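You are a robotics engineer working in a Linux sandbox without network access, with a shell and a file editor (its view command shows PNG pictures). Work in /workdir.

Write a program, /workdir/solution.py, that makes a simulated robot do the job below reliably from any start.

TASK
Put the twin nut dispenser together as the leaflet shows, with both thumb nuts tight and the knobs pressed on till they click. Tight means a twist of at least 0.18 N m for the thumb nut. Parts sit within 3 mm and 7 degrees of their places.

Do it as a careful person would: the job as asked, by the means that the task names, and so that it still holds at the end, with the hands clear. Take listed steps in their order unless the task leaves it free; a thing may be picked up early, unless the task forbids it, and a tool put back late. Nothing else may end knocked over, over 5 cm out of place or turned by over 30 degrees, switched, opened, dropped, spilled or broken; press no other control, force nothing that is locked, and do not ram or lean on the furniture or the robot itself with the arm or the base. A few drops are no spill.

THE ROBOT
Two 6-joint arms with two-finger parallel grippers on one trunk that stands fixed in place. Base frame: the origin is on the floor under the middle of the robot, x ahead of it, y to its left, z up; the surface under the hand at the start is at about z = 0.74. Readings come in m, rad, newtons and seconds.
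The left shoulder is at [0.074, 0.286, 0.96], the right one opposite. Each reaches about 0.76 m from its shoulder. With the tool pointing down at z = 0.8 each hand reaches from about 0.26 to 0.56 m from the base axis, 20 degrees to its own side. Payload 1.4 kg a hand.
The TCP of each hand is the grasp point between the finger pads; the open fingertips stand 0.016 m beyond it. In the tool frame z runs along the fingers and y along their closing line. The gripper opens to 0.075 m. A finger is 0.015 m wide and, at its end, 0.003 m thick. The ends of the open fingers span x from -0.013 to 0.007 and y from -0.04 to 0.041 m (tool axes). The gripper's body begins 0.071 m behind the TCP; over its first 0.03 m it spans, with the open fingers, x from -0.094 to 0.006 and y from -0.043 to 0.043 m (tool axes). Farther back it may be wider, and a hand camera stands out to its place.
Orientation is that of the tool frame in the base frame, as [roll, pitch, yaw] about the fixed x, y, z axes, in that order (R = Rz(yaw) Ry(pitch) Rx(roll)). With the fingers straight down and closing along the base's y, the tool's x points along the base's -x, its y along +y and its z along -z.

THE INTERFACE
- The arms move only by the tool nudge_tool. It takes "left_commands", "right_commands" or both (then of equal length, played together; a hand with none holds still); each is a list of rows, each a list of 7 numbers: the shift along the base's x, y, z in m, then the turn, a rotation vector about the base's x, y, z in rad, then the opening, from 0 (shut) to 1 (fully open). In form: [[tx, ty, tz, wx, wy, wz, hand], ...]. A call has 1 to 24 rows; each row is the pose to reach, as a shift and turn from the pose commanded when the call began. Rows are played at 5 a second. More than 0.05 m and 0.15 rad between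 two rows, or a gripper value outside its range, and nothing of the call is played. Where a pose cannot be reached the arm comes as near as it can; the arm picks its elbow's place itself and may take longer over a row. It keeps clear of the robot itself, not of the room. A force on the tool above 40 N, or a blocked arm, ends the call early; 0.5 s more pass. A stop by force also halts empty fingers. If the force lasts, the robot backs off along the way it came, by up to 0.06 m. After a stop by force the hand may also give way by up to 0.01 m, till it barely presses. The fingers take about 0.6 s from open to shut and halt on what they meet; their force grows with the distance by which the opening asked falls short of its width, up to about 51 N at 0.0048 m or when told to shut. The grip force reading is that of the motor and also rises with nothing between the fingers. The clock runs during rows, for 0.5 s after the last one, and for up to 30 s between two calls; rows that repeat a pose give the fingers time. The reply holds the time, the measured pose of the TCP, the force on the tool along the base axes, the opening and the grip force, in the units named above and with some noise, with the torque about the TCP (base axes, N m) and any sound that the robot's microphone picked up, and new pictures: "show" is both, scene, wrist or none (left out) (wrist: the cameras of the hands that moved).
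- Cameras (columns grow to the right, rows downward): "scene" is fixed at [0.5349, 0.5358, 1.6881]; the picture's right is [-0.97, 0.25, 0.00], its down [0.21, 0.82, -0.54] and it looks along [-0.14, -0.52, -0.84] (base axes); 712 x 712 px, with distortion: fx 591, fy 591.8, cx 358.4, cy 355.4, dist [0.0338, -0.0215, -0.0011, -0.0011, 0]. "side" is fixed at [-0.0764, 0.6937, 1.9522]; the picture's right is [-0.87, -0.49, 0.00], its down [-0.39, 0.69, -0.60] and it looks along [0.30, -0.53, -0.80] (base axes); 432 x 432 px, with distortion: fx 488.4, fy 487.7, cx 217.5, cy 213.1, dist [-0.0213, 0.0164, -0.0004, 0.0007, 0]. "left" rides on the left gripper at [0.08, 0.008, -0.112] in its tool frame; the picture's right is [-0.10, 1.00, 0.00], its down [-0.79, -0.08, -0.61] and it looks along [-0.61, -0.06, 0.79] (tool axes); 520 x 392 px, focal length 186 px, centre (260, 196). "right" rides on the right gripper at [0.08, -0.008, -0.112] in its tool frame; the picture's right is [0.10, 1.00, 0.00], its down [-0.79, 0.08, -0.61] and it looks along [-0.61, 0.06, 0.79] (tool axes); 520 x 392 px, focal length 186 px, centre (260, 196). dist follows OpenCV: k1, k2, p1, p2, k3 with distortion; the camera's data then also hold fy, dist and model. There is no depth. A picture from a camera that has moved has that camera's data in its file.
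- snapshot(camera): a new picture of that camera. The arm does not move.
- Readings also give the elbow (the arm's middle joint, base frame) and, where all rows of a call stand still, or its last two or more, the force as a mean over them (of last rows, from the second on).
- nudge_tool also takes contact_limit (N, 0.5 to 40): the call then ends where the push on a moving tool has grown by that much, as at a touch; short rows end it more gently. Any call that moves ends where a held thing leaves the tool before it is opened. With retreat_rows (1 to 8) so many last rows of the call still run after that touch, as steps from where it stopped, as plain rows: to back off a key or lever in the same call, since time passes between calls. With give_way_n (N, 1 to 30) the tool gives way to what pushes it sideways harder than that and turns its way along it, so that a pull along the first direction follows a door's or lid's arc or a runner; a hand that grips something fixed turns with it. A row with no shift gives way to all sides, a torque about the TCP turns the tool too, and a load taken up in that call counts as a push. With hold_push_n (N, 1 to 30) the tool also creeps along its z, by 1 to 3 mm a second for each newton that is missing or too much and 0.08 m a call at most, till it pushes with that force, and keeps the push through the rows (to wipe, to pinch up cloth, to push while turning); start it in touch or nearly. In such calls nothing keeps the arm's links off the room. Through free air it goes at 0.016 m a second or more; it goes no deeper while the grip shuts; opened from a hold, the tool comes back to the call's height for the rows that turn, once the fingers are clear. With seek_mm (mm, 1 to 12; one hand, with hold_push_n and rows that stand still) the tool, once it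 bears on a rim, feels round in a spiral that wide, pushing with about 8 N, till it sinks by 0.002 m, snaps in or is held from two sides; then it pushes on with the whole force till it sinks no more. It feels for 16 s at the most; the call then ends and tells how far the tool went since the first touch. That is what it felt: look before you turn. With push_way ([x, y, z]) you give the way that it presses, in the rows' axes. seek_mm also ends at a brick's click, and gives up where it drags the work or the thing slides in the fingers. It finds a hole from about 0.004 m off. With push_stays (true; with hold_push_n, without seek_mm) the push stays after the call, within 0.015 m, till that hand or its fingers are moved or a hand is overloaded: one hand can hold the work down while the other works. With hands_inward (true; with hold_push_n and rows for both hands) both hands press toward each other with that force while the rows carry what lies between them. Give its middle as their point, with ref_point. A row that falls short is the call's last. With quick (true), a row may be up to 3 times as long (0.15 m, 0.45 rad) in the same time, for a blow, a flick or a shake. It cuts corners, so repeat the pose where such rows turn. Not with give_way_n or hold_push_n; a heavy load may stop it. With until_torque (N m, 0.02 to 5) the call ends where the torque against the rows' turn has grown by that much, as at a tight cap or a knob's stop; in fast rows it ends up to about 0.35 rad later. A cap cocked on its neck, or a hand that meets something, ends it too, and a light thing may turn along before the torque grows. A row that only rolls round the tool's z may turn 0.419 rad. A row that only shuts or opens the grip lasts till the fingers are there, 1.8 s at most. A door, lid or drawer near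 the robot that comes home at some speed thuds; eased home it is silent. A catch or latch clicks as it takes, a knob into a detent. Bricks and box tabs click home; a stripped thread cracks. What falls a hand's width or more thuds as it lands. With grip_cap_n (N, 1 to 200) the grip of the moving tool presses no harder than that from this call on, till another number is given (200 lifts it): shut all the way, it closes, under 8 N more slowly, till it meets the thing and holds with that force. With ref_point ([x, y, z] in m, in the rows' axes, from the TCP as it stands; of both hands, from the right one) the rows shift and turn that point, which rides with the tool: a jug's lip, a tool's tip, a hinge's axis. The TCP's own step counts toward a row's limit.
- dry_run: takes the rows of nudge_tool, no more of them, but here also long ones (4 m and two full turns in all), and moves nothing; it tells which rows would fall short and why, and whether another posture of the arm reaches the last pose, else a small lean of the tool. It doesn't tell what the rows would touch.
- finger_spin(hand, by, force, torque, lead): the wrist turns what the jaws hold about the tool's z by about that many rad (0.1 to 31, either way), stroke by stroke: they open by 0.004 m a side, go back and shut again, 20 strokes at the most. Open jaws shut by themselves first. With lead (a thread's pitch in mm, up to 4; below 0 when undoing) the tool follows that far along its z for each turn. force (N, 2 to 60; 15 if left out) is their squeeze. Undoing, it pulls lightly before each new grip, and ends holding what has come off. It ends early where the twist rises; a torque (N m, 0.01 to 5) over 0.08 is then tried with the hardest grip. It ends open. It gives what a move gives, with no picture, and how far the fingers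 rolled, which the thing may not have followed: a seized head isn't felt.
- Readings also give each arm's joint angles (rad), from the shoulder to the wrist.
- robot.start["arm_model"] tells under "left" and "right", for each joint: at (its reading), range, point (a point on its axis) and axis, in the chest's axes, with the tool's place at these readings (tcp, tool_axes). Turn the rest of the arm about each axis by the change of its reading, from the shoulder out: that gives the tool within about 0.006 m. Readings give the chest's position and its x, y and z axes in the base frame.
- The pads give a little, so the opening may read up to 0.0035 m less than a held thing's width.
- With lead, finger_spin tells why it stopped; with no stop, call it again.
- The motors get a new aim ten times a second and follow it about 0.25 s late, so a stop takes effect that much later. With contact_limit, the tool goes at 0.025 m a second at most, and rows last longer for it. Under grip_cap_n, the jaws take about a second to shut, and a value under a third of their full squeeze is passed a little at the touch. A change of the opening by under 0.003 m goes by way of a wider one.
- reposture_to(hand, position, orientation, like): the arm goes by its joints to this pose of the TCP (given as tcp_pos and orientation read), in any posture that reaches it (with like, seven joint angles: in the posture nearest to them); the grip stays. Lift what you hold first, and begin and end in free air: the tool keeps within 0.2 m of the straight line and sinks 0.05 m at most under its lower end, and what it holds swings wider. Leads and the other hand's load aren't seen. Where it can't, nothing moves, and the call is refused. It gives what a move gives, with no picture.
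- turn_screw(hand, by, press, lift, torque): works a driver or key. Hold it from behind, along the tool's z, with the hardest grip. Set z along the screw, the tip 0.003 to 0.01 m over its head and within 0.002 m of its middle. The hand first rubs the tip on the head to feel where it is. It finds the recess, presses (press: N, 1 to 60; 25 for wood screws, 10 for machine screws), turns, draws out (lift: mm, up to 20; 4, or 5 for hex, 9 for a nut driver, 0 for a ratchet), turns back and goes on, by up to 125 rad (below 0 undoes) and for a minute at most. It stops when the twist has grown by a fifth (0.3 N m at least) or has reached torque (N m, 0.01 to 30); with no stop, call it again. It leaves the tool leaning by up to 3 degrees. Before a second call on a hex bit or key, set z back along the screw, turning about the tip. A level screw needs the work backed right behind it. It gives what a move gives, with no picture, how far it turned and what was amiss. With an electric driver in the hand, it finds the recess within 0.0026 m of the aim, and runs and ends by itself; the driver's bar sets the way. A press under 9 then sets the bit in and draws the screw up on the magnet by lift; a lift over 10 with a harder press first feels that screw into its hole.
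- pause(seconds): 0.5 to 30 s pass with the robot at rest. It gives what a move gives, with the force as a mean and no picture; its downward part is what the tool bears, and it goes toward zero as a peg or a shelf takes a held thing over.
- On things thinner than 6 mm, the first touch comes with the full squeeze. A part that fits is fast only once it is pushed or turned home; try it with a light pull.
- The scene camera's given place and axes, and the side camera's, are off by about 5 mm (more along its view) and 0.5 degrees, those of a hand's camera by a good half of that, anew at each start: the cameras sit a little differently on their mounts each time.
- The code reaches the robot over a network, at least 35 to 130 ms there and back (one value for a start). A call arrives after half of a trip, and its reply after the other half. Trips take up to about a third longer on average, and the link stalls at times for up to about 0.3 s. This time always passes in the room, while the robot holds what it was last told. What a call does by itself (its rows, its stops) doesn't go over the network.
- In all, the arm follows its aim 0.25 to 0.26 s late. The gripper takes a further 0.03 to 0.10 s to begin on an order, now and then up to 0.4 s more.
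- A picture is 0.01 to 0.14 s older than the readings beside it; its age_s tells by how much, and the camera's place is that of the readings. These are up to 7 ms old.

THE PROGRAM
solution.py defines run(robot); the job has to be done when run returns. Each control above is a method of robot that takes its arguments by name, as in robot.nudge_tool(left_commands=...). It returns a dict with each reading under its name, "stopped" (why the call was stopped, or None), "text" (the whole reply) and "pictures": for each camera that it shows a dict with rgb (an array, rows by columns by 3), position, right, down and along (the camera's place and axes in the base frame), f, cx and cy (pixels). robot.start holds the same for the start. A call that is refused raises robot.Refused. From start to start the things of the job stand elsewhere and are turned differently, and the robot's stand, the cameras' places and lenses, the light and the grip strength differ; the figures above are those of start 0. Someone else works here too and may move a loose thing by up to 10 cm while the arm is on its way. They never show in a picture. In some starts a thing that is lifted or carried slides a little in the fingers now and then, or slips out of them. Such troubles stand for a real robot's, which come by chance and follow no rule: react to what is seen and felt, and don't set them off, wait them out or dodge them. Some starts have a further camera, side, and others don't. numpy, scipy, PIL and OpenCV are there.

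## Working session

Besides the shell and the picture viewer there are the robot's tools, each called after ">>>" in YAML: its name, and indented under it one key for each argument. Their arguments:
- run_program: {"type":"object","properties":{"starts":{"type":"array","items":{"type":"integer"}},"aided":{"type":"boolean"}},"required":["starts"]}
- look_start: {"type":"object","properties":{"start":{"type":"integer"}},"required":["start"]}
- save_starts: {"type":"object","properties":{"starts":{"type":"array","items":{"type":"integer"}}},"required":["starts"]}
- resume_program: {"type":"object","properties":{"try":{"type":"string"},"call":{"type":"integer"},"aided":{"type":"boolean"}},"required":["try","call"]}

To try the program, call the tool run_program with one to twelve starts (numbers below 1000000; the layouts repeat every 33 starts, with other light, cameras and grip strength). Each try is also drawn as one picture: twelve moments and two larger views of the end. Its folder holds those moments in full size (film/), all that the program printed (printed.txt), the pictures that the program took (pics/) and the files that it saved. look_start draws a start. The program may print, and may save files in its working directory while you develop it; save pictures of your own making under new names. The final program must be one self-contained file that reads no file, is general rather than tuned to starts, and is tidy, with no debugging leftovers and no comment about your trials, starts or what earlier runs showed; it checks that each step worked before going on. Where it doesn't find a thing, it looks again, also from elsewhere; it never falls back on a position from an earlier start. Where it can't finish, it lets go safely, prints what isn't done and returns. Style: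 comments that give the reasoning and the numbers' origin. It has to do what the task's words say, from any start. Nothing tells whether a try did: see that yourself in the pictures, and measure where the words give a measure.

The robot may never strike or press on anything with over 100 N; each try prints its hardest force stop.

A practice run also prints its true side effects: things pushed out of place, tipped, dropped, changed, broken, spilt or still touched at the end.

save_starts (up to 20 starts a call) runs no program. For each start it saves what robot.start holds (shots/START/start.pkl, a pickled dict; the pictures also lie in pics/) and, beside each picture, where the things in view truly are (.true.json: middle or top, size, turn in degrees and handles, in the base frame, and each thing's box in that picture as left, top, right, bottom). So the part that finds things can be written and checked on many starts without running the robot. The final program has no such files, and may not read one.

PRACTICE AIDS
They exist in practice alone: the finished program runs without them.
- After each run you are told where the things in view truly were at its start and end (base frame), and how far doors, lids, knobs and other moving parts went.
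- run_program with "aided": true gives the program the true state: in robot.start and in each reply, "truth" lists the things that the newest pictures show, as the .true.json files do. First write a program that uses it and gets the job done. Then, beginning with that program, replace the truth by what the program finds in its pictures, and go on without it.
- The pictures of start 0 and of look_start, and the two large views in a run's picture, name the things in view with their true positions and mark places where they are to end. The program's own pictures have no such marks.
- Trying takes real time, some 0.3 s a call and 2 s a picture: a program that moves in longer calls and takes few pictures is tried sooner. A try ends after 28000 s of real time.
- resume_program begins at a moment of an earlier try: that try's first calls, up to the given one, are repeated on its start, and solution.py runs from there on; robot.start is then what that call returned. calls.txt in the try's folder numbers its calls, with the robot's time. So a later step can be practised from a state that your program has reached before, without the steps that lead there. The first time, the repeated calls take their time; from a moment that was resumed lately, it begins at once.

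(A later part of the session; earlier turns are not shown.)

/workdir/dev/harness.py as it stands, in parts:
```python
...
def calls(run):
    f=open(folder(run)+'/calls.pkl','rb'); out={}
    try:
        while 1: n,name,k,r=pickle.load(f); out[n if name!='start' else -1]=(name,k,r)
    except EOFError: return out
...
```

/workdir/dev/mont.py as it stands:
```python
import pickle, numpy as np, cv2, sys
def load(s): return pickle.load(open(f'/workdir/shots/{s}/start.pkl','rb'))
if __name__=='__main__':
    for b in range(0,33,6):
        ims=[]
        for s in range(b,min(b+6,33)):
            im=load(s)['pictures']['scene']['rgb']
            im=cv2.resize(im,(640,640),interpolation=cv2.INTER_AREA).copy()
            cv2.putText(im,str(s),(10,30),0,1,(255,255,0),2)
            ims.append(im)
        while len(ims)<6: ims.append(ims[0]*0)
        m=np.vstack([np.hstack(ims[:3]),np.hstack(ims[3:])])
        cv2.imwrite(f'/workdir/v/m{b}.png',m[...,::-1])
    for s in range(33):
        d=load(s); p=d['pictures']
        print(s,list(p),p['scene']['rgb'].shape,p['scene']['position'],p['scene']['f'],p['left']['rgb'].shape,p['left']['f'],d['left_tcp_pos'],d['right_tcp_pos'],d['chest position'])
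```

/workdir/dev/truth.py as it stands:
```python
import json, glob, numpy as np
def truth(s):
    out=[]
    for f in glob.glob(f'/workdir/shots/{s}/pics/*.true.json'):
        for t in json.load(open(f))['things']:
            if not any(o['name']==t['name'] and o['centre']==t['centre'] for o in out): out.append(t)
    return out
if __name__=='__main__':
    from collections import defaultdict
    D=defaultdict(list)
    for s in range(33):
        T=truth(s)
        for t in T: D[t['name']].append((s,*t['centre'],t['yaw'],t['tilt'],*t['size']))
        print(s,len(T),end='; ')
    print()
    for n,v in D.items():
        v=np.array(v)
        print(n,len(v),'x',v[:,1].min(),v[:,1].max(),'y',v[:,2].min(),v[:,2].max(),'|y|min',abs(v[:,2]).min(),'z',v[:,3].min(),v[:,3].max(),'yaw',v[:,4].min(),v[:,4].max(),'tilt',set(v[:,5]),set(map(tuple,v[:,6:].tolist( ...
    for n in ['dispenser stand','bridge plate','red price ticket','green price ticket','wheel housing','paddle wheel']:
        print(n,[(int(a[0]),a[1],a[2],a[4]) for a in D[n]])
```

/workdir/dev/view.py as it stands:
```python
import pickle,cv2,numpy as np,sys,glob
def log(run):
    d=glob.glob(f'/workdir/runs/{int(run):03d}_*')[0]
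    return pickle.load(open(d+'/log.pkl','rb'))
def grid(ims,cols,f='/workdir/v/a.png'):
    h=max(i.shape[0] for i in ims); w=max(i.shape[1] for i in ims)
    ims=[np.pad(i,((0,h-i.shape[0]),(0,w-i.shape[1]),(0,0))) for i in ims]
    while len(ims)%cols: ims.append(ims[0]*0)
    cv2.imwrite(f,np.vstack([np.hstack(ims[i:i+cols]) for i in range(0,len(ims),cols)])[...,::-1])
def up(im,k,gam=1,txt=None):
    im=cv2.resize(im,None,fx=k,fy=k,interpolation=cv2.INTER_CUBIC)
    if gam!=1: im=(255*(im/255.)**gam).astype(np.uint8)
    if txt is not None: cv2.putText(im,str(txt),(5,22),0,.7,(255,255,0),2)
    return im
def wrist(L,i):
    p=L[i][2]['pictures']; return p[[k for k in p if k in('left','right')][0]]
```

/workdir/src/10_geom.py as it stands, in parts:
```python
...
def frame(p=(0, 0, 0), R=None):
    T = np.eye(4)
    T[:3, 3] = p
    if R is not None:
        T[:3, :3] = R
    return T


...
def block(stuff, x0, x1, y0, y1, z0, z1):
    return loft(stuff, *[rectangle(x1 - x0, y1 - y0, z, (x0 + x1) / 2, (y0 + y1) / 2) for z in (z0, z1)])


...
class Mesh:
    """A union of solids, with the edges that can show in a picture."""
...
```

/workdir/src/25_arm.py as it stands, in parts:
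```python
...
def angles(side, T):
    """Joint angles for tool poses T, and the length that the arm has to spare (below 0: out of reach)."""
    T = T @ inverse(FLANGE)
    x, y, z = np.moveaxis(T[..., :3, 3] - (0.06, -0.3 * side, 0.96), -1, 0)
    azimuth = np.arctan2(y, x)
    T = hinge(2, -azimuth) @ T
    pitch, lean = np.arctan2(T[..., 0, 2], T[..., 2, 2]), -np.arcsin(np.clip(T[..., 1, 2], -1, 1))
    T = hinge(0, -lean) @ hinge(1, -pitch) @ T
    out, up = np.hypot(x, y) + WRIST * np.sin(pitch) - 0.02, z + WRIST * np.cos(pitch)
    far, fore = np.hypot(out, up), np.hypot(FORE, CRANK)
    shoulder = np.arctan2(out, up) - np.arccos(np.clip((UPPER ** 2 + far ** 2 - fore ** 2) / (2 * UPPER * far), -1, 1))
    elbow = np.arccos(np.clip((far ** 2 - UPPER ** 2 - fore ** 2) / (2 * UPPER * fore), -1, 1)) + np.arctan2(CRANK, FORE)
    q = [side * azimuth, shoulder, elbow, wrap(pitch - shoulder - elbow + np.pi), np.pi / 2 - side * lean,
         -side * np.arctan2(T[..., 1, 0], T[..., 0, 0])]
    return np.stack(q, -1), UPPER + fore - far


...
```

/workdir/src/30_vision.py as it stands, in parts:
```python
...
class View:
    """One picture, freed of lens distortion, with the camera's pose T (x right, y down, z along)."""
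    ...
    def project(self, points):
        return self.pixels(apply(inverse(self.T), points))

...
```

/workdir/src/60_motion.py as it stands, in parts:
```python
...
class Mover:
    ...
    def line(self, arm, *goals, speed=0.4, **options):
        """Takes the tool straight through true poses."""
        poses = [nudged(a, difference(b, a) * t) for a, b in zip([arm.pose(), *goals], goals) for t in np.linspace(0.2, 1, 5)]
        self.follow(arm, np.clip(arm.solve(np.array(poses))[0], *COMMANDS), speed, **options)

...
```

```bash
cd /workdir; cat src/80_job.py dev/ex.py dev/mock.py
```

```text
# ------------------------------------------------------------------ the job

# The radius that the stand sweeps as it turns.
SWEPT = 0.152


class Job(Hands):
    def __init__(self, robot):
        super().__init__(robot, World(robot.start))
        self.shunned, self.detours = [], []

        def pair(kinds, x, y, z, entry):
            return [Seat(kind, self.world.stand, at(s * x, y, z), entry) for s, kind in zip((-1, 1), kinds)]

        # The seats, step by step as the leaflet has them. Left is at -x. A nut slides on as far as its thread.
        wheels, hoppers = pair([WHEEL] * 2, STATION, 0, 124.2, 31), pair([HOPPER] * 2, STATION, 0, 130, 8)
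        self.steps = [
            pair([CUP] * 2, STATION, 0, DECK, 7),
            [Seat(PLATE, self.world.stand, at(0, 0, POST_TOP), STUD_TOP - POST_TOP)],
            pair([NUT] * 2, STUD, 0, STUD_TOP - 6, 6),
            pair([HOUSING] * 2, STATION, 0, PLATE_TOP - 23, 23),
            wheels,
            [Seat(KNOB, seat, at(0, -32, 0) @ hinge(0, np.pi / 2), 12.7) for seat in wheels],
            hoppers,
            [Seat(kind, seat, at(0, 0, 100), 8) for kind, seat in zip((RED_LID, GREEN_LID), hoppers)],
            pair(TICKETS, STATION, -57, DECK, 10)]
        self.seats = sum(self.steps, [])
        # A ticket cannot be taken up from the table, so it changes hands in a slot or in the rack.
        self.pockets = self.steps[-1] + [Seat(b.kind, b.parent, b.local, 10) for b in self.world.kit if b.kind in TICKETS]

    def loose(self, *kinds):
        return [b for b in self.world.bodies if b.kind in kinds and all(seat.body is not b for seat in self.seats)]

    def lying(self):
        """The parts that are still on the table."""
        return [body for body in self.loose(*{seat.kind for seat in self.seats}) if not body.parent]

    def unfilled(self, steps):
        return [(seat.kind, seat.pose()) for seats in steps for seat in seats if not seat.body]

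    def match(self, seats):
        """Plans for the parts and their seats, the best first: twins go where the two of them get most easily.
        The harder ticket goes first, while the other's slot is free to help."""
        plans = {body: Carriage(self.world, body, self.shunned) for seat in seats for body in self.loose(seat.kind)}
        costs = {(body, seat): min(plans[body].direct(seat), 6 + 9 * np.isinf(plans[body].taking).all())
                 for seat in seats for body in self.loose(seat.kind)}

        def total(pair):
            others = sum(cost for (b, s), cost in costs.items() if b is not pair[0] and s is not pair[1])
            return (0.99 if pair[0].kind in TICKETS else 1.01) * costs[pair] + others

        return [(plans[body], seat) for body, seat in sorted(costs, key=total)]

    def carry(self, body, arm, grip, here, there, seat):
        self.world.belief.attach(body, body.parent, here)
        self.shunned.append((body, arm, grip))
        self.pick(arm, body, grip)
        if seat.parent:
            seat.local = inverse(seat.parent.pose()) @ there
            self.insert(arm, seat)
            self.confirm(arm, body, seat)
        else:
            self.put_down(arm, there)

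    def set_aside(self, body, taboo=None):
        """Takes a part to a free place, from which it can be fetched even when the dispenser is whole."""
        plan = Carriage(self.world, body, self.shunned).suppose(extra=self.unfilled(self.steps))
        stations = plan.stations(taboo)
        cost, *leg = plan.first_leg(stations) if stations and self.detours.count(body) < 3 else [np.inf]
        if np.isfinite(cost):
            self.carry(body, *leg)
            self.detours.append(body)
        return np.isfinite(cost)

    def foresee(self):
        """Sets aside a part that the growing dispenser would shut in. Tells whether there was one."""
        for k, seats in enumerate(self.steps):
            gone = self.loose(*{seat.kind for seat in sum(self.steps[:k], [])})
            for body in self.loose(*{seat.kind for seat in seats}):
                if not body.parent and norm(body.middle() - self.world.stand.middle()) < 0.3:
                    plan = Carriage(self.world, body)
                    later = plan.suppose(gone, self.unfilled(self.steps[:k + 1])).ease(plan.place)
                    if later > max(2.5, plan.taking.min() + 1) and self.set_aside(body):
                        return True
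        return False

    def unblock(self, plan, seat):
        """Sets aside a part that is in the hand's way to another one, or to its seat. Tells whether there was one."""
        for place in plan.place, seat:
            cost, point = plan.suppose().ease(place), place.pose()[:3, 3]
            for body in self.lying() if cost > 3.5 else ():
                if (body is not plan.body and norm(body.middle() - point) < 0.3
                        and plan.suppose([body]).ease(place) < min(cost, 12) - 2 and self.set_aside(body, (point, 0.2))):
                    return True
        plan.suppose()
        return False

    def advance(self, seats):
        """Carries one part one leg of its way."""
        world = self.world
        self.locate([b for b in world.kit if b.kind is not LEAFLET and (b.root() is not world.rack or b.kind in TICKETS)])
        if self.foresee():
            return
        for plan, seat in self.match(seats):
            body = plan.body
            if self.unblock(plan, seat):
                return
            cost, *leg = plan.first_leg([seat], 3 + 2 * self.detours.count(body), self.pockets if body.kind in TICKETS else None)
            if np.isfinite(cost):
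                self.carry(body, *leg)
                if leg[-1] is seat:
                    seat.body = body
                else:
                    self.detours.append(body)
                return
        raise Trouble("no grip takes the %s to its place" % seats[0].kind.name)

    def face_front(self):
        """One move toward a stand that faces the robot: it turns round the nearest point that has room for that."""
        world = self.world
        self.locate([world.stand])
        pose = world.stand.pose()
        turn, here = wrap(-np.pi / 2 - yaw_of(pose)), pose[:2, 3]
        grid = here + np.mgrid[-0.1:0.045:0.01, -0.08:0.085:0.01].reshape(2, -1).T
        free = {b: KDTree(apply(b.pose(), skin(b.kind))[:, :2]).query(grid)[0] - SWEPT for b in world.bodies
                if not b.parent and b is not world.stand}
        cost = np.linalg.norm(grid - here, axis=1) / 0.03 + 30 * ramp(grid[:, 0] - world.table[0], 0.13, 0.08)
        cost += sum((30 if body.kind in SCENERY else 3) * ramp(room, 0.022, 0) for body, room in free.items())
        for body, room in free.items():
            if room[cost.argmin()] < 0.008 and body.kind not in SCENERY and self.set_aside(body, (grid[cost.argmin()], SWEPT + 0.02)):
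                return
        turns = np.linspace(0, turn, 2 + int(abs(turn) / (8 * DEG)))
        places = here + np.outer(ramp(abs(turns), 0, 22 * DEG), grid[cost.argmin()] - here)
        self.twirl(np.array([planar(*place, TABLE, yaw_of(pose) + t) for place, t in zip(places, turns)]))

    def confirm(self, arm, body, seat):
        """Sees that a part which has just been let go sits in its seat."""
        quality = self.look(arm.name, body).get(body, 1)
        afar = self.look("scene").get(body, 0)
        offset = seat.offset(body)
        tilt = norm(offset[[3, 5]] if seat.kind is WHEEL else offset[3:5])
        if quality < 0.3 and afar < 0.3:
            self.mislay(body)
            raise Trouble("the %s is not in its seat" % seat.kind.name)
        if quality > 0.6 and seat.kind is not KNOB and (offset[2] > 3.5 * MM or norm(offset[:2]) > 4.5 * MM or tilt > 7 * DEG):
            raise Trouble("the %s sits askew" % seat.kind.name)
        self.world.belief.impose(body, seat.pose(), spread((1.2, 1.2, 0.4), (1, 8, 1.5) if seat.kind is WHEEL else (1, 1, 2)), seat.pose())

    def mislay(self, body):
        x, y, _ = body.middle()
        self.world.lay(body, planar(x, y, TABLE + body.kind.rest, 0), 30, 0)
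        body.trust = 0

    def recover(self):
        """After a mishap: empties the hands and takes them clear."""
        for arm in self.world.arms.values():
            body = arm.held
            if body and not arm.holds():
                arm.held = None
                self.mislay(body)
                self.fingers(arm, arm.grip.opening)
            elif not body and arm.opening == 0:
                self.let_go(arm, min(arm.width + 0.016, OPEN))
                self.withdraw(arm)
            if arm.astray:
                self.travel(arm, polar(arm, *PARK))
                self.regain(arm)
            if arm.held and body.kind in TICKETS:
                self.insert(arm, body.source)
            elif arm.held:
                plan = Carriage(self.world, body)
                k = plan.holds.index((arm, arm.grip))
                costs, poses = min(map(plan.costs, plan.stations()),
                                   key=lambda table: table[0][k] + norm((table[1][k] - body.pose())[:3, 3]))
                self.put_down(arm, poses[k])

    def persist(self, action, *arguments):
        """Does something, clearing up and trying anew after each mishap."""
        for _ in range(6):
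            try:
                self.recover()
                return action(*arguments)
            except Trouble as trouble:
                last = trouble
        raise last

    def screw(self, seat):
        nut = seat.body
        bottom = Seat(NUT, seat.parent, shifted(seat.local, -6 * MM * EZ))
        if not self.tighten(nut, bottom) or bottom.offset(nut)[2] > 2.5 * MM:
            raise Trouble("the thumb nut is not tight")
        seat.local = bottom.local
        self.world.belief.impose(nut, bottom.pose(), spread(0.3, (0.5, 0.5, np.inf)), bottom.pose())

    def assemble(self):
        self.survey()
        for seats in self.steps:
            # Knobs and tickets go on from the front. The plate gives a hold until the housings cover it.
            for tolerance in [45] + [12] * 9 if seats[0].kind is HOUSING else ():
                if abs(wrap(yaw_of(self.world.stand.pose()) + np.pi / 2)) < tolerance * DEG:
                    break
                self.persist(self.face_front)
            for _ in range(16):
                empty = [seat for seat in seats if not seat.body]
                if not empty:
                    break
                self.persist(self.advance, empty)
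                for seat in empty:
                    if seat.body and seat.kind is NUT:
                        self.persist(self.screw, seat)
            else:
                raise Trouble("the %s does not get to its place" % empty[0].kind.name)

    def finish(self):
        self.persist(self.park, *self.world.arms.values())


def run(robot):
    cv2.setNumThreads(1)
    job = Job(robot)
    try:
        job.assemble()
        print("The dispenser is put together.")
    except Trouble as trouble:
        print("Not finished: %s. In place so far: %s." % (trouble, ", ".join(s.kind.name for s in job.seats if s.body) or "nothing"))
    job.finish()
from harness import *
import resource
U=np.array([1e3]*3+[1/DEG]*3)
def f(v,n=1): return '['+' '.join(('%.'+str(n)+'f')%x for x in v)+']'
class X(Job):
    resumed=False; until=None; seat=None
    def true(s,b):
        c=[t for t in things(s.robot) if KIND.get(t['name']) is b.kind] if s.robot.truth else []
        c=[t for t in c if norm(np.array(t['centre'])-b.middle())<.04]
        return min(c,key=lambda t:norm(np.array(t['centre'])-b.middle())) if c else None
    def err(s,b):
        t,ts=s.true(b),s.true(s.world.stand)
        if not t: return ''
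        if not ts or b is s.world.stand or not b.parent: return 'e-t(abs) %s'%f((b.middle()-t['centre'])*1e3)
        TS=true_bodies([ts])[0][1]; p=apply(inverse(TS),t['centre'])
        return 'e-t %s tilt %s'%(f((apply(inverse(s.world.stand.pose()),b.middle())-p)*1e3),t['tilt'])
    def look(s,camera,*watched,**o):
        B=list(s.world.bodies); seen=super().look(camera,*watched,**o)
        cv2.imwrite('v%03d_%s.jpg'%(s.robot.n,camera),draw(s.view,s.world.bodies,1.6 if camera in s.world.arms else 1.3,txt=s.robot.n,sup=seen)[...,::-1])
        with open('looks.pkl','ab') as fl: pickle.dump((s.robot.n,camera,s.view.T,[(a.name,a.q,a.width,a.errors) for a in s.world.arms.values()],[(b.kind.name,b.pose(),isinstance(b.parent,Arm),seen.get(b)) for b in s.world.bodies]),fl)
        gone=[b.kind.name for b in B if b not in s.world.bodies]
        if gone: say('   ',s.robot.n,camera,'LOST',gone)
        if watched:
            b=watched[0]; say('   ',s.robot.n,'look',*['%s %.2f'%(x.kind.name.split()[-1],seen.get(x,-1)) for x in watched],'off '+f(s.seat.offset(b)*U) if s.seat else '',s.err(b))
        return seen
    def steer(s,arm,*a,**k):
        n=s.robot.n; r=super().steer(arm,*a,**k)
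        if s.robot.n>n and not hasattr(s,'twists'): say('   ',s.robot.n,'steer',s.robot.n-n,'from %.1f'%(r*1e3),f(s.seat.offset(arm.held)*U) if s.seat and arm.held else f(step_of(inverse(a[0])@arm.pose())*U))
        return r
    def pick(s,arm,body,grip):
        s.seat=None; say('  pick',body.kind.name,arm.name,'tilt',grip.tilt,'w %.1f'%(grip.width*1e3),'at',f(body.middle(),3),'trust %.2f'%body.root().trust)
        super().pick(arm,body,grip); say('    width %.1f'%(arm.width*1e3),'in hand',f(difference(body.local,inverse(grip.T))*U))
    def put_down(s,arm,pose): s.seat=None; say('  put down',f(pose[:3,3],3)); super().put_down(arm,pose)
    def insert(s,arm,seat): s.seat=seat; super().insert(arm,seat)
    def enter(s,arm,seat):
        r=super().enter(arm,seat); say('   ',s.robot.n,'enter',r,f(seat.offset(arm.held)*U)); return r
    def rub(s,arm,*a): say('   ',s.robot.n,'RUB from',f(s.seat.offset(arm.held)*U)); super().rub(arm,*a)
    def press(s,arm,seat):
        r=super().press(arm,seat); say('   ',s.robot.n,'press',r,f(seat.offset(arm.held)*U),s.reply[arm.name+'_wrist_force']); return r
    def sweep(s,nut):
        s.seat=None; r=super().sweep(nut); say('  sweep',r[0].name,r[1].tilt,r[3]/DEG); return r
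    def play(s,arm,c,openings=None,**k):
        super().play(arm,c,openings,**k)
        if k.get('quick') and openings is None: s.twists.append('%.2f'%s.reply[arm.name+'_moment'][2])
        elif k.get('quick'): s.twists.append('|')
    def guard(s,fn,*a):
        try: return fn(*a)
        except Trouble as t: say('  TROUBLE',s.robot.n,t); s.troubles.append('%d %s'%(s.robot.n,str(t)[:60])); raise
    def recover(s): s.guard(super().recover)
    def advance(s,seats):
        checkpoint(s,seats[0].kind.name)
        if seats[0].kind is s.until: raise KeyboardInterrupt
        s.guard(super().advance,seats)
    def screw(s,seat):
        checkpoint(s,'screw'); s.twists=[]
        try: s.guard(super().screw,seat)
        finally: say('    twists',*s.twists); del s.twists
        say('    nut',f(seat.body.local[:3,3]*1e3),s.err(seat.body))
    def survey(s):
        if not s.resumed: super().survey(); say('survey',*['%s:%d'%(b.kind.name.split()[-1][:4],b.trust*100) for b in s.world.kit if not b.parent],'table',s.world.table)
    def assemble(s):
        for x in s.seats:
            if x.body and x.kind is NUT and x.local[2,3]>.1: s.persist(s.screw,x)
        super().assemble()
    def set_aside(s,body,*a): say('  set aside',body.kind.name); return super().set_aside(body,*a)
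    def face_front(s): checkpoint(s,'turn'); s.seat=None; s.guard(super().face_front); say('    stand',f(s.world.stand.pose()[:2,3],3),'%.0f'%(yaw_of(s.world.stand.pose())/DEG),s.true(s.world.stand))
    def grasp_for(s,poses): r=super().grasp_for(poses); say('  twirl',r[0].name,r[1].tilt,r[1].width,r[2],'of',len(poses),f(poses[0][:2,3],3),f(poses[-1][:2,3],3)); return r
    def follow(s,arm,st,*a,**k):
        super().follow(arm,st,*a,**k)
        if arm.load.any(): say('   ',s.robot.n,'lag',f(difference(arm.tool(st[-1]),arm.pose())*U),'wrench',f(np.linalg.solve(arm.steering(frame(s.world.stand.pose()[:3,3])).T,arm.load*STIFFNESS)),s.reply[arm.name+'_wrist_force'],s.reply[arm.name+'_moment'],'w %.1f'%(arm.width*1e3))
    def regain(s,arm): c=arm.command-arm.q; super().regain(arm); say('   ',s.robot.n,'regain')
def audit(s):
    T=things(s.robot) if s.robot.truth else []; S=[t for t in T if t['name']=='dispenser stand']
    if S:
        TS=true_bodies(S)[0][1]
        for t in T: say('  end',t['name'],f(apply(inverse(TS),t['centre'])*1e3),'yaw %.0f'%(wrap(t['yaw']*DEG-yaw_of(TS))/DEG),'tilt',t['tilt'])
def main(robot,cls=X,until=None):
    robot=Logged(robot); t0=time.time(); resumed=robot.start['time_s']>0
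    if resumed: robot.start=dict(robot.start,pictures=robot.start.get('pictures') or {})
    j=cls(robot); j.troubles=[]
    if resumed: restore(j,robot); j.resumed=True; robot.start=dict(robot.start,pictures={'scene':None})
    j.until=until
    try: j.assemble(); msg='DONE'
    except Trouble as t: msg='FAILED '+str(t)
    except KeyboardInterrupt: msg='until'
    except Exception: msg='CRASH '+traceback.format_exc()[-200:]; say(traceback.format_exc())
    say(msg)
    try: j.finish(); j.look('scene'); audit(j)
    except Exception: msg+=' FINISH '+traceback.format_exc()[-100:]
    print(msg,'| placed',sum(s.body is not None for s in j.seats),'| t %.0f wall %.0f cpu %.0f MB %d'%(robot.t,time.time()-t0,time.process_time(),resource.getrusage(0).ru_maxrss/1024),'|',j.troubles)
from ex import *
from t_plan import setup
class Refused(Exception): pass
class Mock:
    Refused=Refused
    def __init__(s,st):
        s.start=load(st); s.n=0; s.t=0; s.truth={}; s.last=s.start; s.nl=0
    def bind(s,j):
        s.j=j; s.cmd={n:a.told.copy() for n,a in j.world.arms.items()}; s.q={n:a.q.copy() for n,a in j.world.arms.items()}; s.w={n:OPEN for n in s.q}; s.turns=0; s.rng=np.random.default_rng(0); s.worst=(9,)
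    def nudge_tool(s,left_commands=None,right_commands=None,show='none',quick=False,grip_cap_n=None):
        r={'stopped':None,'pictures':{},'text':''}; s.n+=1; j=s.j
        for n,rows in(('left',left_commands),('right',right_commands)):
            a=j.world.arms[n]
            if rows:
                R=np.array(rows); assert 1<=len(R)<=24 and np.isfinite(R).all(); D=np.diff(np.vstack([np.zeros(7),R]),axis=0); k=3 if quick else 1
                assert np.linalg.norm(D[:,:3],axis=1).max()<=.05*k and np.linalg.norm(D[:,3:6],axis=1).max()<=.15*k,'row too long'
                s.t+=.2*len(R)+.6; Q=[]
                for row in R:
                    c,spare=angles(a.side,nudged(s.cmd[n],row[:6]))
                    if spare<-1e-4 or (c<LIMITS[:,0]).any() or (c>LIMITS[:,1]).any(): say('  SHORT',s.n,spare,c); j.troubles.append('short %d'%s.n)
                    b=BAND+SCATTER*s.rng.standard_normal(6); s.q[n]=np.where(abs(c-s.q[n])>b,c-np.sign(c-s.q[n])*b,s.q[n]); Q.append(s.q[n])
                s.cmd[n]=nudged(s.cmd[n],R[-1,:6]); s.w[n]=max(R[-1,6]*OPEN,j.gw if R[-1,6]==0 else 0)
                if a.held and a.held.kind is KNOB and j.seat and j.seat.offset(a.held)[2]<.003: r['heard']='snap'
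                s.turns+=norm(R[-1,3:6])*(quick and R[-1,6]==0)
            T=links(a.side,s.q[n])[5]; r[n+'_tcp_pos']=T[:3,3]; r[n+'_orientation']=Rotation.from_matrix(T[:3,:3]).as_euler('xyz'); r[n+'_width']=s.w[n]
            r[n+'_moment']=[0,0,.4*(s.turns>6.3*2*np.pi)]; r[n+'_wrist_force']=[0,0,0]
        r['time_s']=s.t; s.last=r; return r
class M(X):
    gw=0
    def look(s,camera,*w,**k): s.view=None; return {}
    def survey(s): [s.world.view(n,s.robot.start['pictures'][n]) for n in s.world.arms]; s.both([polar(arm,*PARK) for arm in s.world.arms.values()])
    def locate(s,b): pass
    def shut(s,arm,body,grip): s.gw=grip.width; super().shut(arm,body,grip)
    def sweep(s,nut): r=super().sweep(nut); s.span=r[3]; return r
    def advance(s,seats):
        for x in seats:
            for b in s.world.of(x.kind):
                if b not in s.world.bodies and not x.body: b.parent,b.local=x.parent,x.local; x.body=b; return
        s.guard(Job.advance,s,seats)
    def face_front(s): s.guard(Job.face_front,s)
    def screw(s,seat): s.twists=[]; s.robot.turns=0; s.guard(Job.screw,s,seat)
def brief():
    import re; out=[]
    for l in open('log.txt'):
        m=re.match(r'  pick (.*) (left|right) tilt (-?\d+)',l)
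        if m: out.append(m[1].split()[-1][:3]+'.'+m[2][0]+m[3])
        elif 'put down' in l: out[-1]+='>'
        elif 'twirl' in l: out.append('T('+' '.join(l.split()[1:7])+')')
        elif 'set aside' in l: out.append('A')
        elif 'rake' in l: out.append('RAKE')
    return ' '.join(out)
World.review=lambda *a:False
if __name__=='__main__':
  for st in map(int,sys.argv[1:]):
    os.makedirs(f'/tmp/m{st}',exist_ok=True); os.chdir(f'/tmp/m{st}'); open('log.txt','w')
    j0=setup(st); r=Mock(st); j=M(r); vars(j).update({k:v for k,v in vars(j0).items() if k!='robot'}); r.bind(j); j.troubles=[]; t0=time.time()
    try: j.assemble(); j.finish(); msg='DONE'
    except Trouble as t: msg='FAILED '+str(t)
    print(st,msg,sum(s.body is not None for s in j.seats),'t %.0f calls %d cpu %.0f'%(r.t,r.n,time.time()-t0),sorted(set(j.troubles))[:5],brief(),flush=True)
```

```bash
cd /workdir; ls; ls tries 2>/dev/null | tr '\n' ' ' | cut -c1-1500; grep -l "left the tool\|has left" -r --include=log.txt . | head; cat dev/t_plan.py dev/rd.py dev/harness.py
```

```text
dev
pics
runs
shots
snap
solution.py
src
start0
v
./runs/023_start9/log.txt
./runs/023_start2/log.txt
./runs/023_start24/log.txt
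./runs/026_start4/log.txt
./runs/025_start17/log.txt
./runs/025_start25/log.txt
from core import *
LAY=pickle.load(open('/workdir/dev/layouts.pkl','rb'))
class Fake:
    def __init__(s,st): s.start=load(st)
def setup(st):
    j=Job(Fake(st)); w=j.world; used=[]
    L=list(LAY[st]); TB=true_bodies(truth(st))
    for name,T in L:
        b=next((b for b in w.kit if b.kind.name==name and b not in used),None)
        if b is None: continue
        used.append(b)
        if b.kind in TICKETS:
            if b.kind is RED_TICKET or not w.rack.trust: w.rack.local=T@inverse(b.local); w.rack.trust=1
        else: b.local=T; b.trust=1
    lf=w.of(LEAFLET)[0]; x=lf.pose()[0,3] if lf.trust else w.stand.pose()[0,3]+.12
    w.table=np.array([x-.39,x+.25,-1,1])
    return j
if __name__=='__main__':
  for st in map(int,sys.argv[1:]):
    j=setup(st); w=j.world; line=[]; t0=time.time()
    for seats in j.steps():
        j.seats+=seats
        for k in range(12):
            empty=[s for s in seats if not s.body]
            if not empty: break
            un=[(b,s) for s in empty for b in j.loose(s.kind) if b not in w.bodies]
            if un:
                b,s=un[0]; b.parent,b.local=s.parent,s.local; s.body=b; line.append('?'); continue
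            plan,seat=j.match(empty); b=plan.body
            try:
                arm,g,here,there,final=plan.first_leg(seat,3+2*j.detours.count(b))
                c=plan.direct(seat)
                line.append('%s%s%d%s'%(b.kind.name.split()[-1][:3]+':' if not j.detours.count(b) else '',arm.name[0],g.tilt,('(%.1f)'%c if c>2 else '') if final else ' >'))
            except Trouble:
                final=True; there=seat.pose(); line.append('**%s(take %.1f put %.1f r %.2f)**'%(b.kind.name,plan.taking.min(),plan.placing(seat)[0].min(),min(norm((b.middle()-a.foot)[:2]) for a in w.arms.values())))
            if final:
                b.parent,b.local=seat.parent,inverse(seat.parent.pose())@there; seat.body=b
                if b.kind is NUT:
                    try: a,g,f,sp=j.sweep(b); line.append('[%s%d %d]'%(a.name[0],g.tilt,sp/DEG))
                    except Trouble: line.append('**sweep**')
            else: b.parent,b.local=None,there; j.detours.append(b)
    print(st,'%.0fs'%(time.time()-t0),w.stand.pose()[:2,3].round(2),round(yaw_of(w.stand.pose())/DEG),*line,flush=True)
from harness import *
C=calls(sys.argv[1])
for a in sys.argv[2:]:
    a,_,b=a.partition('-')
    for n in range(int(a),int(b or a)+1):
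        name,k,r=C[n]; side=[s for s in('left','right') if s+'_commands' in k]
        if not side: print(n,name,k); continue
        s=side[0]; rows=np.array(k[s+'_commands']); T=frame(r[s+'_tcp_pos'],Rotation.from_euler('xyz',r[s+'_orientation']).as_matrix()); q,sp=angles(1 if s=='right' else -1,T)
        extra=[l for l in r['text'].split('\n') if ':' not in l[:28] and 'joints allow' not in l]
        print(n,s[0],len(rows),'cmd',(rows[-1,:3]*1e3).round(0),'p',r[s+'_tcp_pos'],'q',q.round(2),'F',r[s+'_wrist_force'],'w',r[s+'_width'],*[e[:200] for e in extra])
import sys; sys.path.insert(0,'/workdir/dev')
import core, copyreg, traceback
from core import *
def _kind(n): return getattr(core,n)
KN={id(v):k for k,v in vars(core).items() if isinstance(v,Kind)}
copyreg.pickle(Kind,lambda k:(_kind,(KN[id(k)],)) if id(k) in KN else (copyreg._reconstructor,(Kind,object,None),k.__dict__))
def say(*a):
    with open('log.txt','a') as f: print(*a,file=f)
def pack(r):
    r=dict(r)
    if r.get('pictures'): r['pictures']={c:{**p,'rgb':cv2.imencode('.png',np.ascontiguousarray(p['rgb']))[1]} for c,p in r['pictures'].items()}
    return r
def unpack(r):
    r=dict(r)
    if r.get('pictures'): r['pictures']={c:{**p,'rgb':cv2.imdecode(p['rgb'],1)} for c,p in r['pictures'].items()}
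    return r
class Logged:
    def __init__(s,robot): s.r=robot; s.start=robot.start; s.Refused=robot.Refused; s.n=0; s.f=open('calls.pkl','wb'); s.truth={}; s.t=0; s.note('start',{},robot.start)
    def note(s,name,k,r):
        pickle.dump((s.n,name,k,pack(r)),s.f); s.f.flush()
        if 'time_s' in r: s.last=r; s.t=r['time_s']; s.nl=s.n
        if r.get('truth'): s.truth=r['truth']
        if r.get('stopped'): say('  STOP',s.n,r['stopped'])
        if r.get('heard'): say('  HEARD',s.n,r['heard'])
    def __getattr__(s,name):
        def f(**k):
            t0=time.time(); r=getattr(s.r,name)(**k); r['wall']=time.time()-t0; s.n+=1; s.note(name,k,r); return r
        return f
def folder(run):
    a,_,b=str(run).partition('_'); return glob.glob(f'/workdir/runs/{int(a):03d}_'+(f'start{b}' if b else '*'))[0]
def calls(run):
    f=open(folder(run)+'/calls.pkl','rb'); out={}
    try:
        while 1: n,name,k,r=pickle.load(f); out[n if name!='start' else -1]=(name,k,r)
    except EOFError: return out
def key(r): return '%.1f_%.4f_%.4f'%(r['time_s'],r['left_tcp_pos'][0],r['right_tcp_pos'][0])
def checkpoint(job,name=''):
    d={k:v for k,v in vars(job).items() if k not in('robot','view','reply','pictures')}
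    pickle.dump((job.robot.nl,d),open('ck_%s_%03d.pkl'%(key(job.robot.last),job.robot.nl),'wb')); say('==',name,'call',job.robot.nl,'t',job.robot.t,'cpu %.0f'%time.process_time())
def restore(job,robot):
    val=lambda k:np.array(list(map(float,k.split('_')[:3])))*[.01,1,1]
    f=min(sorted(glob.glob('/workdir/runs/*/ck_*.pkl'))[::-1],key=lambda f:norm(val(f.split('ck_')[1])-val(key(robot.start)))); print('restore',f,key(robot.start))
    robot.n,d=pickle.load(open(f,'rb')); vars(job).update(d); job.reply=robot.start; job.pictures={}; job.robot=robot; job.world.read(robot.start)
def things(robot):
    t=robot.truth
    return t['things'] if isinstance(t,dict) else t
def ckpt(run,n):
    return pickle.load(open(glob.glob(folder(run)+f'/ck_*_{n:03d}.pkl')[0],'rb'))[1]
def _grip(n,i): return GRIPS[getattr(core,n)][i]
GN={id(g):(KN[id(k)],i) for k,G in GRIPS.items() for i,g in enumerate(G)}
copyreg.pickle(Grip,lambda g:(_grip,GN[id(g)]) if id(g) in GN else (copyreg._reconstructor,(Grip,object,None),g.__dict__))
```

```bash
cd /workdir; for r in 023_start9 023_start2 023_start24 026_start4 025_start17 025_start25; do echo "== $r"; grep -B7 -A8 "left the tool\|has left" runs/$r/log.txt | cut -c1-200 | head -24; done; df -h /workdir | tail -1; du -sh runs; ls runs | wc -l
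```

```text
== 023_start9
    109 turn t 239.4 M [-0.1, -0.17, 0.06] F [0.7, 0.9, 0.4] w 0.0236
    111 steer 1 from 3.9 [0.6 0.3 0.9 -0.1 0.2 0.4]
    113 turn t 250.0 M [0.03, -0.2, 0.03] F [-0.7, -0.3, -0.8] w 0.025
    116 turn t 259.8 M [-0.06, -0.15, 0.03] F [2.5, 1.3, 0.1] w 0.0245
    119 turn t 269.8 M [-0.04, -0.28, 0.05] F [1.3, -0.2, -0.8] w 0.0236
    122 turn t 279.5 M [-0.1, -0.02, 0.06] F [4.1, 2.2, 1.4] w 0.025
    125 turn t 289.5 M [0.03, -0.05, 0.22] F [-1.4, 2.9, -0.2] w 0.0215
  STOP 128 stopped in row 15 (right hand): the held thing left the tool; the commanded pose is now the measured one
  TROUBLE 128 stopped in row 15 (right hand): the held thing left the tool; the commanded pose is now the measured one
== screw call 130 t 301.0 cpu 31
  sweep right 6 210.0
    132 look nut 0.98  
    136 steer 3 from 4.0 [-1.8 1.6 4.6 1.7 1.7 -3.6]
  STOP 138 stopped in row 9 (right hand): the held thing left the tool; the commanded pose is now the measured one
  TROUBLE 138 stopped in row 9 (right hand): the held thing left the tool; the commanded pose is now the measured one
== screw call 140 t 321.5 cpu 32
  sweep right 6 210.0
    141 look nut 0.89  
    145 steer 3 from 3.3 [1.3 0.6 1.9 0.6 -0.4 -1.5]
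    147 turn t 336.4 M [-0.02, -0.05, 0.2] F [-1.4, 0.3, 0.3] w 0.0249
    149 steer 1 from 4.9 [0.7 1.3 2.6 -0.4 -0.3 -0.5]
    151 turn t 347.8 M [-0.06, 0.01, 0.13] F [0.5, -0.3, -0.4] w 0.0241
    153 steer 1 from 6.3 [0.5 0.3 1.6 0.4 -0.3 0.0]
  STOP 155 stopped in row 18 (right hand): the held thing left the tool; the commanded pose is now the measured one
== 023_start2
    162 turn t 323.0 M [0.1, 0.47, 0.16] F [-1.9, 1.3, -2.6] w 0.0237
    164 steer 1 from 4.1 [0.6 0.2 1.3 0.3 0.4 0.4]
    166 turn t 331.9 M [0.02, 0.34, 0.05] F [-5.2, -0.2, -4.5] w 0.0237
    169 turn t 340.0 M [0.12, 0.37, 0.07] F [-0.6, 0.6, -0.4] w 0.0234
    172 turn t 348.0 M [0.15, 0.44, 0.09] F [-2.4, 0.7, -1.4] w 0.0237
    175 steer 2 from 5.1 [2.5 1.8 2.7 -0.2 0.7 0.1]
    177 turn t 357.8 M [0.11, 0.47, 0.11] F [-2.6, 0.8, -2.5] w 0.0237
  STOP 180 stopped in row 13 (left hand): the held thing left the tool; the commanded pose is now the measured one
  TROUBLE 180 stopped in row 13 (left hand): the held thing left the tool; the commanded pose is now the measured one
== screw call 182 t 369.0 cpu 33
  sweep left 24 135.0
    184 look nut 0.99  e-t [0.5 -0.6 -0.2] tilt 0
    188 steer 3 from 6.7 [0.4 1.5 2.4 -0.1 0.3 -0.1]
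  STOP 190 stopped in row 13 (left hand): the held thing left the tool; the commanded pose is now the measured one
  TROUBLE 190 stopped in row 13 (left hand): the held thing left the tool; the commanded pose is now the measured one
== screw call 192 t 388.1 cpu 34
  sweep left 24 135.0
    194 look nut 0.96  e-t [0.6 -0.7 -0.3] tilt 0
    198 steer 3 from 6.4 [-1.5 -0.3 -4.1 -0.2 0.5 0.0]
  STOP 200 stopped in row 13 (left hand): the held thing left the tool; the commanded pose is now the measured one
  TROUBLE 200 stopped in row 13 (left hand): the held thing left the tool; the commanded pose is now the measured one
== screw call 202 t 407.4 cpu 35
  sweep left 24 135.0
    204 look nut 0.98  e-t [0.7 -0.7 -0.4] tilt 0
== 023_start24
    178 turn t 352.4 M [0.04, 0.17, 0.08] F [-0.4, 0.4, 0.3] w 0.0244
    181 turn t 361.8 M [0.06, 0.29, 0.08] F [3.0, -0.6, 0.5] w 0.0235
    184 turn t 371.3 M [0.02, 0.15, 0.05] F [-2.8, 0.6, 0.4] w 0.0246
    187 turn t 380.6 M [0.06, 0.27, 0.09] F [-1.0, -0.6, 0.4] w 0.0251
    190 turn t 390.1 M [0.07, 0.09, 0.08] F [-4.3, 1.0, 0.3] w 0.0237
    193 turn t 399.4 M [-0.06, 0.24, 0.04] F [-2.9, 2.7, 0.4] w 0.0235
    196 turn t 408.8 M [0.04, 0.11, -0.02] F [-5.6, 0.5, 0.3] w 0.0245
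  STOP 199 stopped in row 14 (left hand): the held thing left the tool; the commanded pose is now the measured one
  TROUBLE 199 stopped in row 14 (left hand): the held thing left the tool; the commanded pose is now the measured one
== screw call 201 t 420.4 cpu 45
  sweep left 12 210.0
    203 look nut 0.95  e-t [0.1 -0.6 -0.1] tilt 0
    207 steer 3 from 8.4 [-3.8 -0.6 -5.9 -0.4 0.2 -1.0]
  STOP 209 stopped in row 8 (left hand): the held thing left the tool; the commanded pose is now the measured one
  TROUBLE 209 stopped in row 8 (left hand): the held thing left the tool; the commanded pose is now the measured one
== screw call 211 t 437.9 cpu 45
  sweep left 12 195.0
    212 look nut 0.95  e-t [0.1 -0.6 -0.1] tilt 0
    214 steer 1 from 2.4 [1.0 -0.9 -1.9 0.0 0.3 0.2]
  STOP 216 stopped in row 11 (left hand): the held thing left the tool; the commanded pose is now the measured one
  TROUBLE 216 stopped in row 11 (left hand): the held thing left the tool; the commanded pose is now the measured one
== screw call 218 t 450.3 cpu 46
  sweep left 12 195.0
    219 look nut 0.94  e-t [0.2 -0.6 -0.1] tilt 0
== 026_start4
    nut [-117.8 -0.5 98.1] e-t [-0.1 0.0 0.1] tilt 0
== housing call 306 t 612.6 cpu 36
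  pick housing left tilt 30 w 58.0 at [0.394 0.298 0.771] trust 0.98
    307 look housing 1.00  e-t(abs) [-1.3 3.2 0.4]
    309 steer 1 from 9.4 [-0.7 0.9 -0.3 -0.8 -0.3 0.3]
    311 look housing 0.99  e-t [1.3 -1.1 0.9] tilt 0
    width 57.5 in hand [3.3 -0.7 -0.2 0.7 0.8 -0.3]
  STOP 312 stopped in row 8 (left hand): the held thing left the tool; the commanded pose is now the measured one
  TROUBLE 313 stopped in row 8 (left hand): the held thing left the tool; the commanded pose is now the measured one
    316 regain
== housing call 316 t 631.9 cpu 38
  pick housing left tilt 36 w 58.0 at [0.543 0.263 0.772] trust 0.94
    318 look housing 0.29  e-t(abs) [-15.0 -7.3 7.6]
  TROUBLE 318 something has been moved
== housing call 318 t 640.1 cpu 40
  pick housing left tilt 42 w 58.0 at [0.549 0.273 0.772] trust 0.40
    323 look housing 0.30  e-t(abs) [-5.9 6.4 7.6]
== 025_start17
W 4 cmd-q-sag [-0.2 -42.3 -31.3 -3.5 2.1 0.3] Jz [-0.003 -0.541 -0.317 -0.081 0.012 -0.000] tau [-0.01 -3.38 -2.51 -0.03 0.02 0.00] F [0.1, 0.4, -5.3] [0.05, -0.09, 0.0] z 777.7 w 50.1
    {'name': 'dispenser stand', 'centre': [0.58, 0.032, 0.795], 'size': [0.27, 0.113, 0.11], 'yaw': 74.0, 'tilt': 0, 'foot_top_z': [0.74, 0.85]}
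W 8 cmd-q-sag [-0.1 -69.9 -45.0 -42.9 7.8 0.7] Jz [-0.003 -0.542 -0.317 -0.081 0.012 -0.000] tau [-0.01 -5.59 -3.60 -0.43 0.08 0.01] F [-1.1, 0.4, -7.3] [-0.04, -0.06, -0.09] z 778.7 w 50.1
    {'name': 'dispenser stand', 'centre': [0.58, 0.032, 0.795], 'size': [0.27, 0.113, 0.11], 'yaw': 74.0, 'tilt': 0, 'foot_top_z': [0.74, 0.85]}
  STOP 26 stopped in row 2 (left hand): the arm was blocked; the commanded pose is now the measured one
FAILED stopped in row 2 (left hand): the arm was blocked; the commanded pose is now the measured one
  put down [0.526 -0.565 0.740]
  STOP 27 stopped in row 4 (left hand): the held thing left the tool; the commanded pose is now the measured one
  TROUBLE 27 stopped in row 4 (left hand): the held thing left the tool; the commanded pose is now the measured one
  end dispenser stand [-0.0 -11.6 55.0] yaw 0 tilt 0
  end bridge plate [-39.3 131.1 5.0] yaw -172 tilt 0
  end catch cup [330.2 -46.3 21.0] yaw -156 tilt 0
  end wheel housing [245.8 245.8 31.0] yaw 76 tilt 0
  end paddle wheel [250.2 113.4 18.0] yaw -171 tilt 90
  end hopper [372.2 140.9 54.0] yaw -162 tilt 0
  end red hopper lid [388.3 266.4 14.0] yaw 100 tilt 0
  end red price ticket [-292.5 -144.8 29.0] yaw -158 tilt 0
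== 025_start25
W 8 cmd-q-sag [-1.0 -65.6 -40.4 -22.4 17.5 -1.4] Jz [-0.003 -0.506 -0.289 -0.054 0.014 -0.000] tau [-0.08 -5.24 -3.23 -0.22 0.17 -0.01] F [-0.4, 0.5, -9.7] [-0.13, -0.09, 0.01] z 776.7 w 51.1
    {'name': 'dispenser stand', 'centre': [0.512, -0.006, 0.795], 'size': [0.27, 0.113, 0.11], 'yaw': 81.0, 'tilt': 0, 'foot_top_z': [0.74, 0.85]}
W 12 cmd-q-sag [-1.5 -90.0 -55.0 -47.6 22.8 -2.1] Jz [-0.003 -0.507 -0.290 -0.054 0.015 -0.000] tau [-0.12 -7.20 -4.40 -0.48 0.23 -0.02] F [-0.3, 0.9, -14.2] [-0.3, -0.05, -0.04] z 777.6 w 51.1
    {'name': 'dispenser stand', 'centre': [0.512, -0.006, 0.795], 'size': [0.27, 0.113, 0.11], 'yaw': 81.0, 'tilt': 0, 'foot_top_z': [0.74, 0.85]}
W 16 cmd-q-sag [-0.7 -114.3 -69.0 -75.7 30.6 -3.1] Jz [-0.003 -0.507 -0.291 -0.055 0.015 -0.000] tau [-0.06 -9.15 -5.52 -0.76 0.31 -0.03] F [-0.5, 0.8, -17.2] [-0.16, -0.03, 0.06] z 778.6 w 51.1
    {'name': 'dispenser stand', 'centre': [0.512, -0.006, 0.795], 'size': [0.27, 0.113, 0.11], 'yaw': 81.0, 'tilt': 0, 'foot_top_z': [0.74, 0.85]}
    26 look stand 0.91  e-t(abs) [-2.0 5.0 5.9]
  STOP 27 stopped in row 4 (left hand): the held thing left the tool; the commanded pose is now the measured one
FAILED stopped in row 4 (left hand): the held thing left the tool; the commanded pose is now the measured one
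  end dispenser stand [0.0 -11.6 55.0] yaw 0 tilt 0
  end bridge plate [-40.8 128.1 5.0] yaw -172 tilt 0
  end catch cup [215.5 -14.6 21.0] yaw 172 tilt 0
  end wheel housing [185.7 104.4 31.0] yaw 94 tilt 0
  end paddle wheel [284.2 107.1 18.0] yaw 174 tilt 90
  end hopper [387.8 -11.6 54.0] yaw -72 tilt 0
  end red hopper lid [495.0 202.4 14.0] yaw 146 tilt 0
  end red price ticket [-317.2 -190.5 29.0] yaw -173 tilt 0
/dev/vda        252G  4.8G   77G   6% /
3.0G	runs
53
```

```bash
cd /workdir/dev; python3 rd.py 026_4 310-313; python3 rd.py 026_23 60-75 | grep -i -B1 -A1 "body" | cut -c1-330; grep -h -B3 "robot's body" ../runs/026*/log.txt | head; python3 - <<'E'
from harness import *
for r in glob.glob('/workdir/runs/02[3-6]*'):
    C=calls(r.split('/')[-1].replace('start',''))
    for n,(name,k,x) in C.items():
        t=x.get('text','')
        if "body" in t or "out of reach" in t:
            s=[s for s in('left','right') if s+'_commands' in k][0]
            T=frame(x[s+'_tcp_pos'],Rotation.from_euler('xyz',x[s+'_orientation']).as_matrix()); q,sp=angles(1 if s=='right' else -1,T)
            print(r[-12:],n,s,x[s+'_tcp_pos'],q.round(2),[l[:220] for l in t.split('\n') if 'body' in l or 'out of reach' in l])
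E
```

```text
310 l 1 cmd [0. 0. 0.] p [0.3929, 0.2967, 0.8107] q [ 0.04  0.17  2.47 -0.1   1.66  0.11] F [0.7, 0.6, 0.7] w 0.0575
311 l 5 cmd [-1. -1. 39.] p [0.3947, 0.2959, 0.8469] q [0.04 0.06 2.41 0.07 1.66 0.11] F [-1.0, -0.9, -3.3] w 0.0575
312 l 14 cmd [ 190. -201.   67.] p [0.5144, 0.2014, 0.9056] q [0.22 0.42 1.68 0.45 1.59 0.01] F [1.5, -0.1, -1.8] w 0.0309 stopped in row 8 (left hand): the held thing left the tool; the commanded pose is now the measured one
313 pause {'seconds': 0.5}
/026_start23 40 right [0.2755, -0.0515, 0.764] [0.8  0.54 2.06 0.43 1.64 0.78] ["right hand out of reach, approached as far as the arm can: row 4 (row 4: the arm would meet the robot's body; short by 0.005 m and 0.017 rad)"]
/026_start23 45 right [0.273, -0.0573, 0.7625] [0.79 0.53 2.09 0.42 1.64 0.78] ["right hand out of reach, approached as far as the arm can: row 4 (row 4: the arm would meet the robot's body; short by 0.003 m and 0.0 rad)"]
s/024_start1 563 left [0.4902, -0.0129, 0.8657] [ 0.79  0.86  2.17 -1.52  2.1  -0.06] ['left hand out of reach, approached as far as the arm can: row 2 (row 2: joint 4 at its end (1 is at the shoulder); short by 0.004 m and 0.035 rad)']
/025_start17 12 right [0.2392, -0.4082, 1.0538] [-0.49 -0.13  1.64  1.52  1.66  0.09] ['right hand out of reach, approached as far as the arm can: row 1 (row 1: joint 4 at its end (1 is at the shoulder); short by 0.006 m and 0.052 rad)']
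/026_start20 36 left [0.2847, 0.1389, 0.78] [0.62 0.26 2.42 0.19 1.65 0.32] ["left hand out of reach, approached as far as the arm can: row 3 (row 3: the arm would meet the robot's body; short by 0.006 m and 0.0 rad)"]
/025_start25 12 right [0.2364, -0.4221, 1.0582] [-0.58 -0.12  1.61  1.52  1.63  0.08] ['right hand out of reach, approached as far as the arm can: row 1 (row 1: joint 4 at its end (1 is at the shoulder); short by 0.006 m and 0.052 rad)']
```

```bash
cd /workdir; ls runs/026_start7/pics | head -20
```

```text
000_left.json
000_left.png
000_right.json
000_right.png
000_scene.json
000_scene.png
000_side.json
000_side.png
001_scene.json
001_scene.png
002_side.json
002_side.png
003_left.json
003_left.png
003_right.json
003_right.png
004_left.json
004_left.png
004_right.json
004_right.png
```

```bash
cd /workdir/dev; cat pv.py core.py | head -60; python3 - <<'E'
from harness import *
import pickle
ims=[]
for st in (7,23,20):
    s=load(st)
    for cam in ('scene','side'):
        if cam not in s['pictures']: continue
        v=View(s['pictures'][cam]); im=v.rgb.copy(); k=2
        im=cv2.resize(im,None,fx=k,fy=k,interpolation=cv2.INTER_CUBIC)
        for box in TRUNK:
            m=Mesh(block(VAGUE,*box))
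            for e in m.edges:
                a,b=(v.project(m.points[e[:2]])*k+.5).astype(int); cv2.line(im,tuple(map(int,a)),tuple(map(int,b)),(255,0,255),1)
        ims.append(cv2.resize(im,(900,900)))
cv2.imwrite('/workdir/v/a.png',np.hstack(ims[:2])[...,::-1])
E
```

```text
from harness import *
ims=[]; cols=int(sys.argv[1])
for a in sys.argv[2:]:
    run,ns=a.split(':')
    for n in ns.split(','):
        cam='scene' if n.endswith('s') else None; n=int(n.rstrip('s')); F=[]
        while not F: F=[f for f in sorted(glob.glob(folder(run)+'/v%03d_*.jpg'%n)) if ('scene' in f)==bool(cam) and 'side' not in f]; n+=1
        im=cv2.imread(F[0])[...,::-1]; ims.append(cv2.resize(im,(560,422) if not cam else (422,422),interpolation=cv2.INTER_AREA))
grid(ims,cols)
import sys,glob,os; os.environ['OPENBLAS_NUM_THREADS']=os.environ['OMP_NUM_THREADS']='1'; import cv2; cv2.setNumThreads(1); sys.path.insert(0,'/workdir/dev')
for _f in sorted(glob.glob(os.environ.get('SRC','/workdir/src')+'/*.py')): exec(compile(open(_f).read(),_f,'exec'))
from view import grid,up,log
from truth import truth
from mont import load
import pickle,time
np.set_printoptions(precision=3,suppress=True,linewidth=170)
KIND={'dispenser stand':STAND,'bridge plate':PLATE,'catch cup':CUP,'wheel housing':HOUSING,'paddle wheel':WHEEL,'hopper':HOPPER,'red hopper lid':RED_LID,'green hopper lid':GREEN_LID,'red price ticket':RED_TICKET,'green price ticket':GREEN_TICKET,'thumb nut':NUT,'wheel knob':KNOB}
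def true_bodies(T):
    out=[]
    for t in T:
        k=KIND[t['name']]; x,y,z=t['centre']; yaw=t['yaw']*DEG
        out.append((k,planar(x,y,TABLE+k.rest+.008*('ticket' in k.name),yaw)@frame(-k.middle*[1,1,0])))
    return out
def draw(view,bodies,k=2,box=None,gam=.6,txt=None,sup={}):
    im=up(view.rgb,k,gam); S=[b.shape() for b in bodies]
    for i,b in enumerate(bodies):
        o=Outline(view,*S[i],S[:i]+S[i+1:],spacing=2)
        c=(255,0,255) if sup.get(b,1)>=Fit.GOOD else (255,0,0)
        for p in o.pixel: cv2.circle(im,tuple(np.round(((p+.5)*k-.5)*4).astype(int)),3,c,-1,shift=2)
        if b in sup and len(o.pixel): cv2.putText(im,'%.2f'%sup[b],tuple((o.pixel.min(0)*k).astype(int)),0,.45,(0,0,255),1)
    if box is not None: im=im[max(0,int(box[1]*k)):int(box[3]*k),max(0,int(box[0]*k)):int(box[2]*k)]
    im=im.copy()
    if txt is not None: cv2.putText(im,str(txt),(5,22),0,.7,(255,255,0),2)
    return im
```

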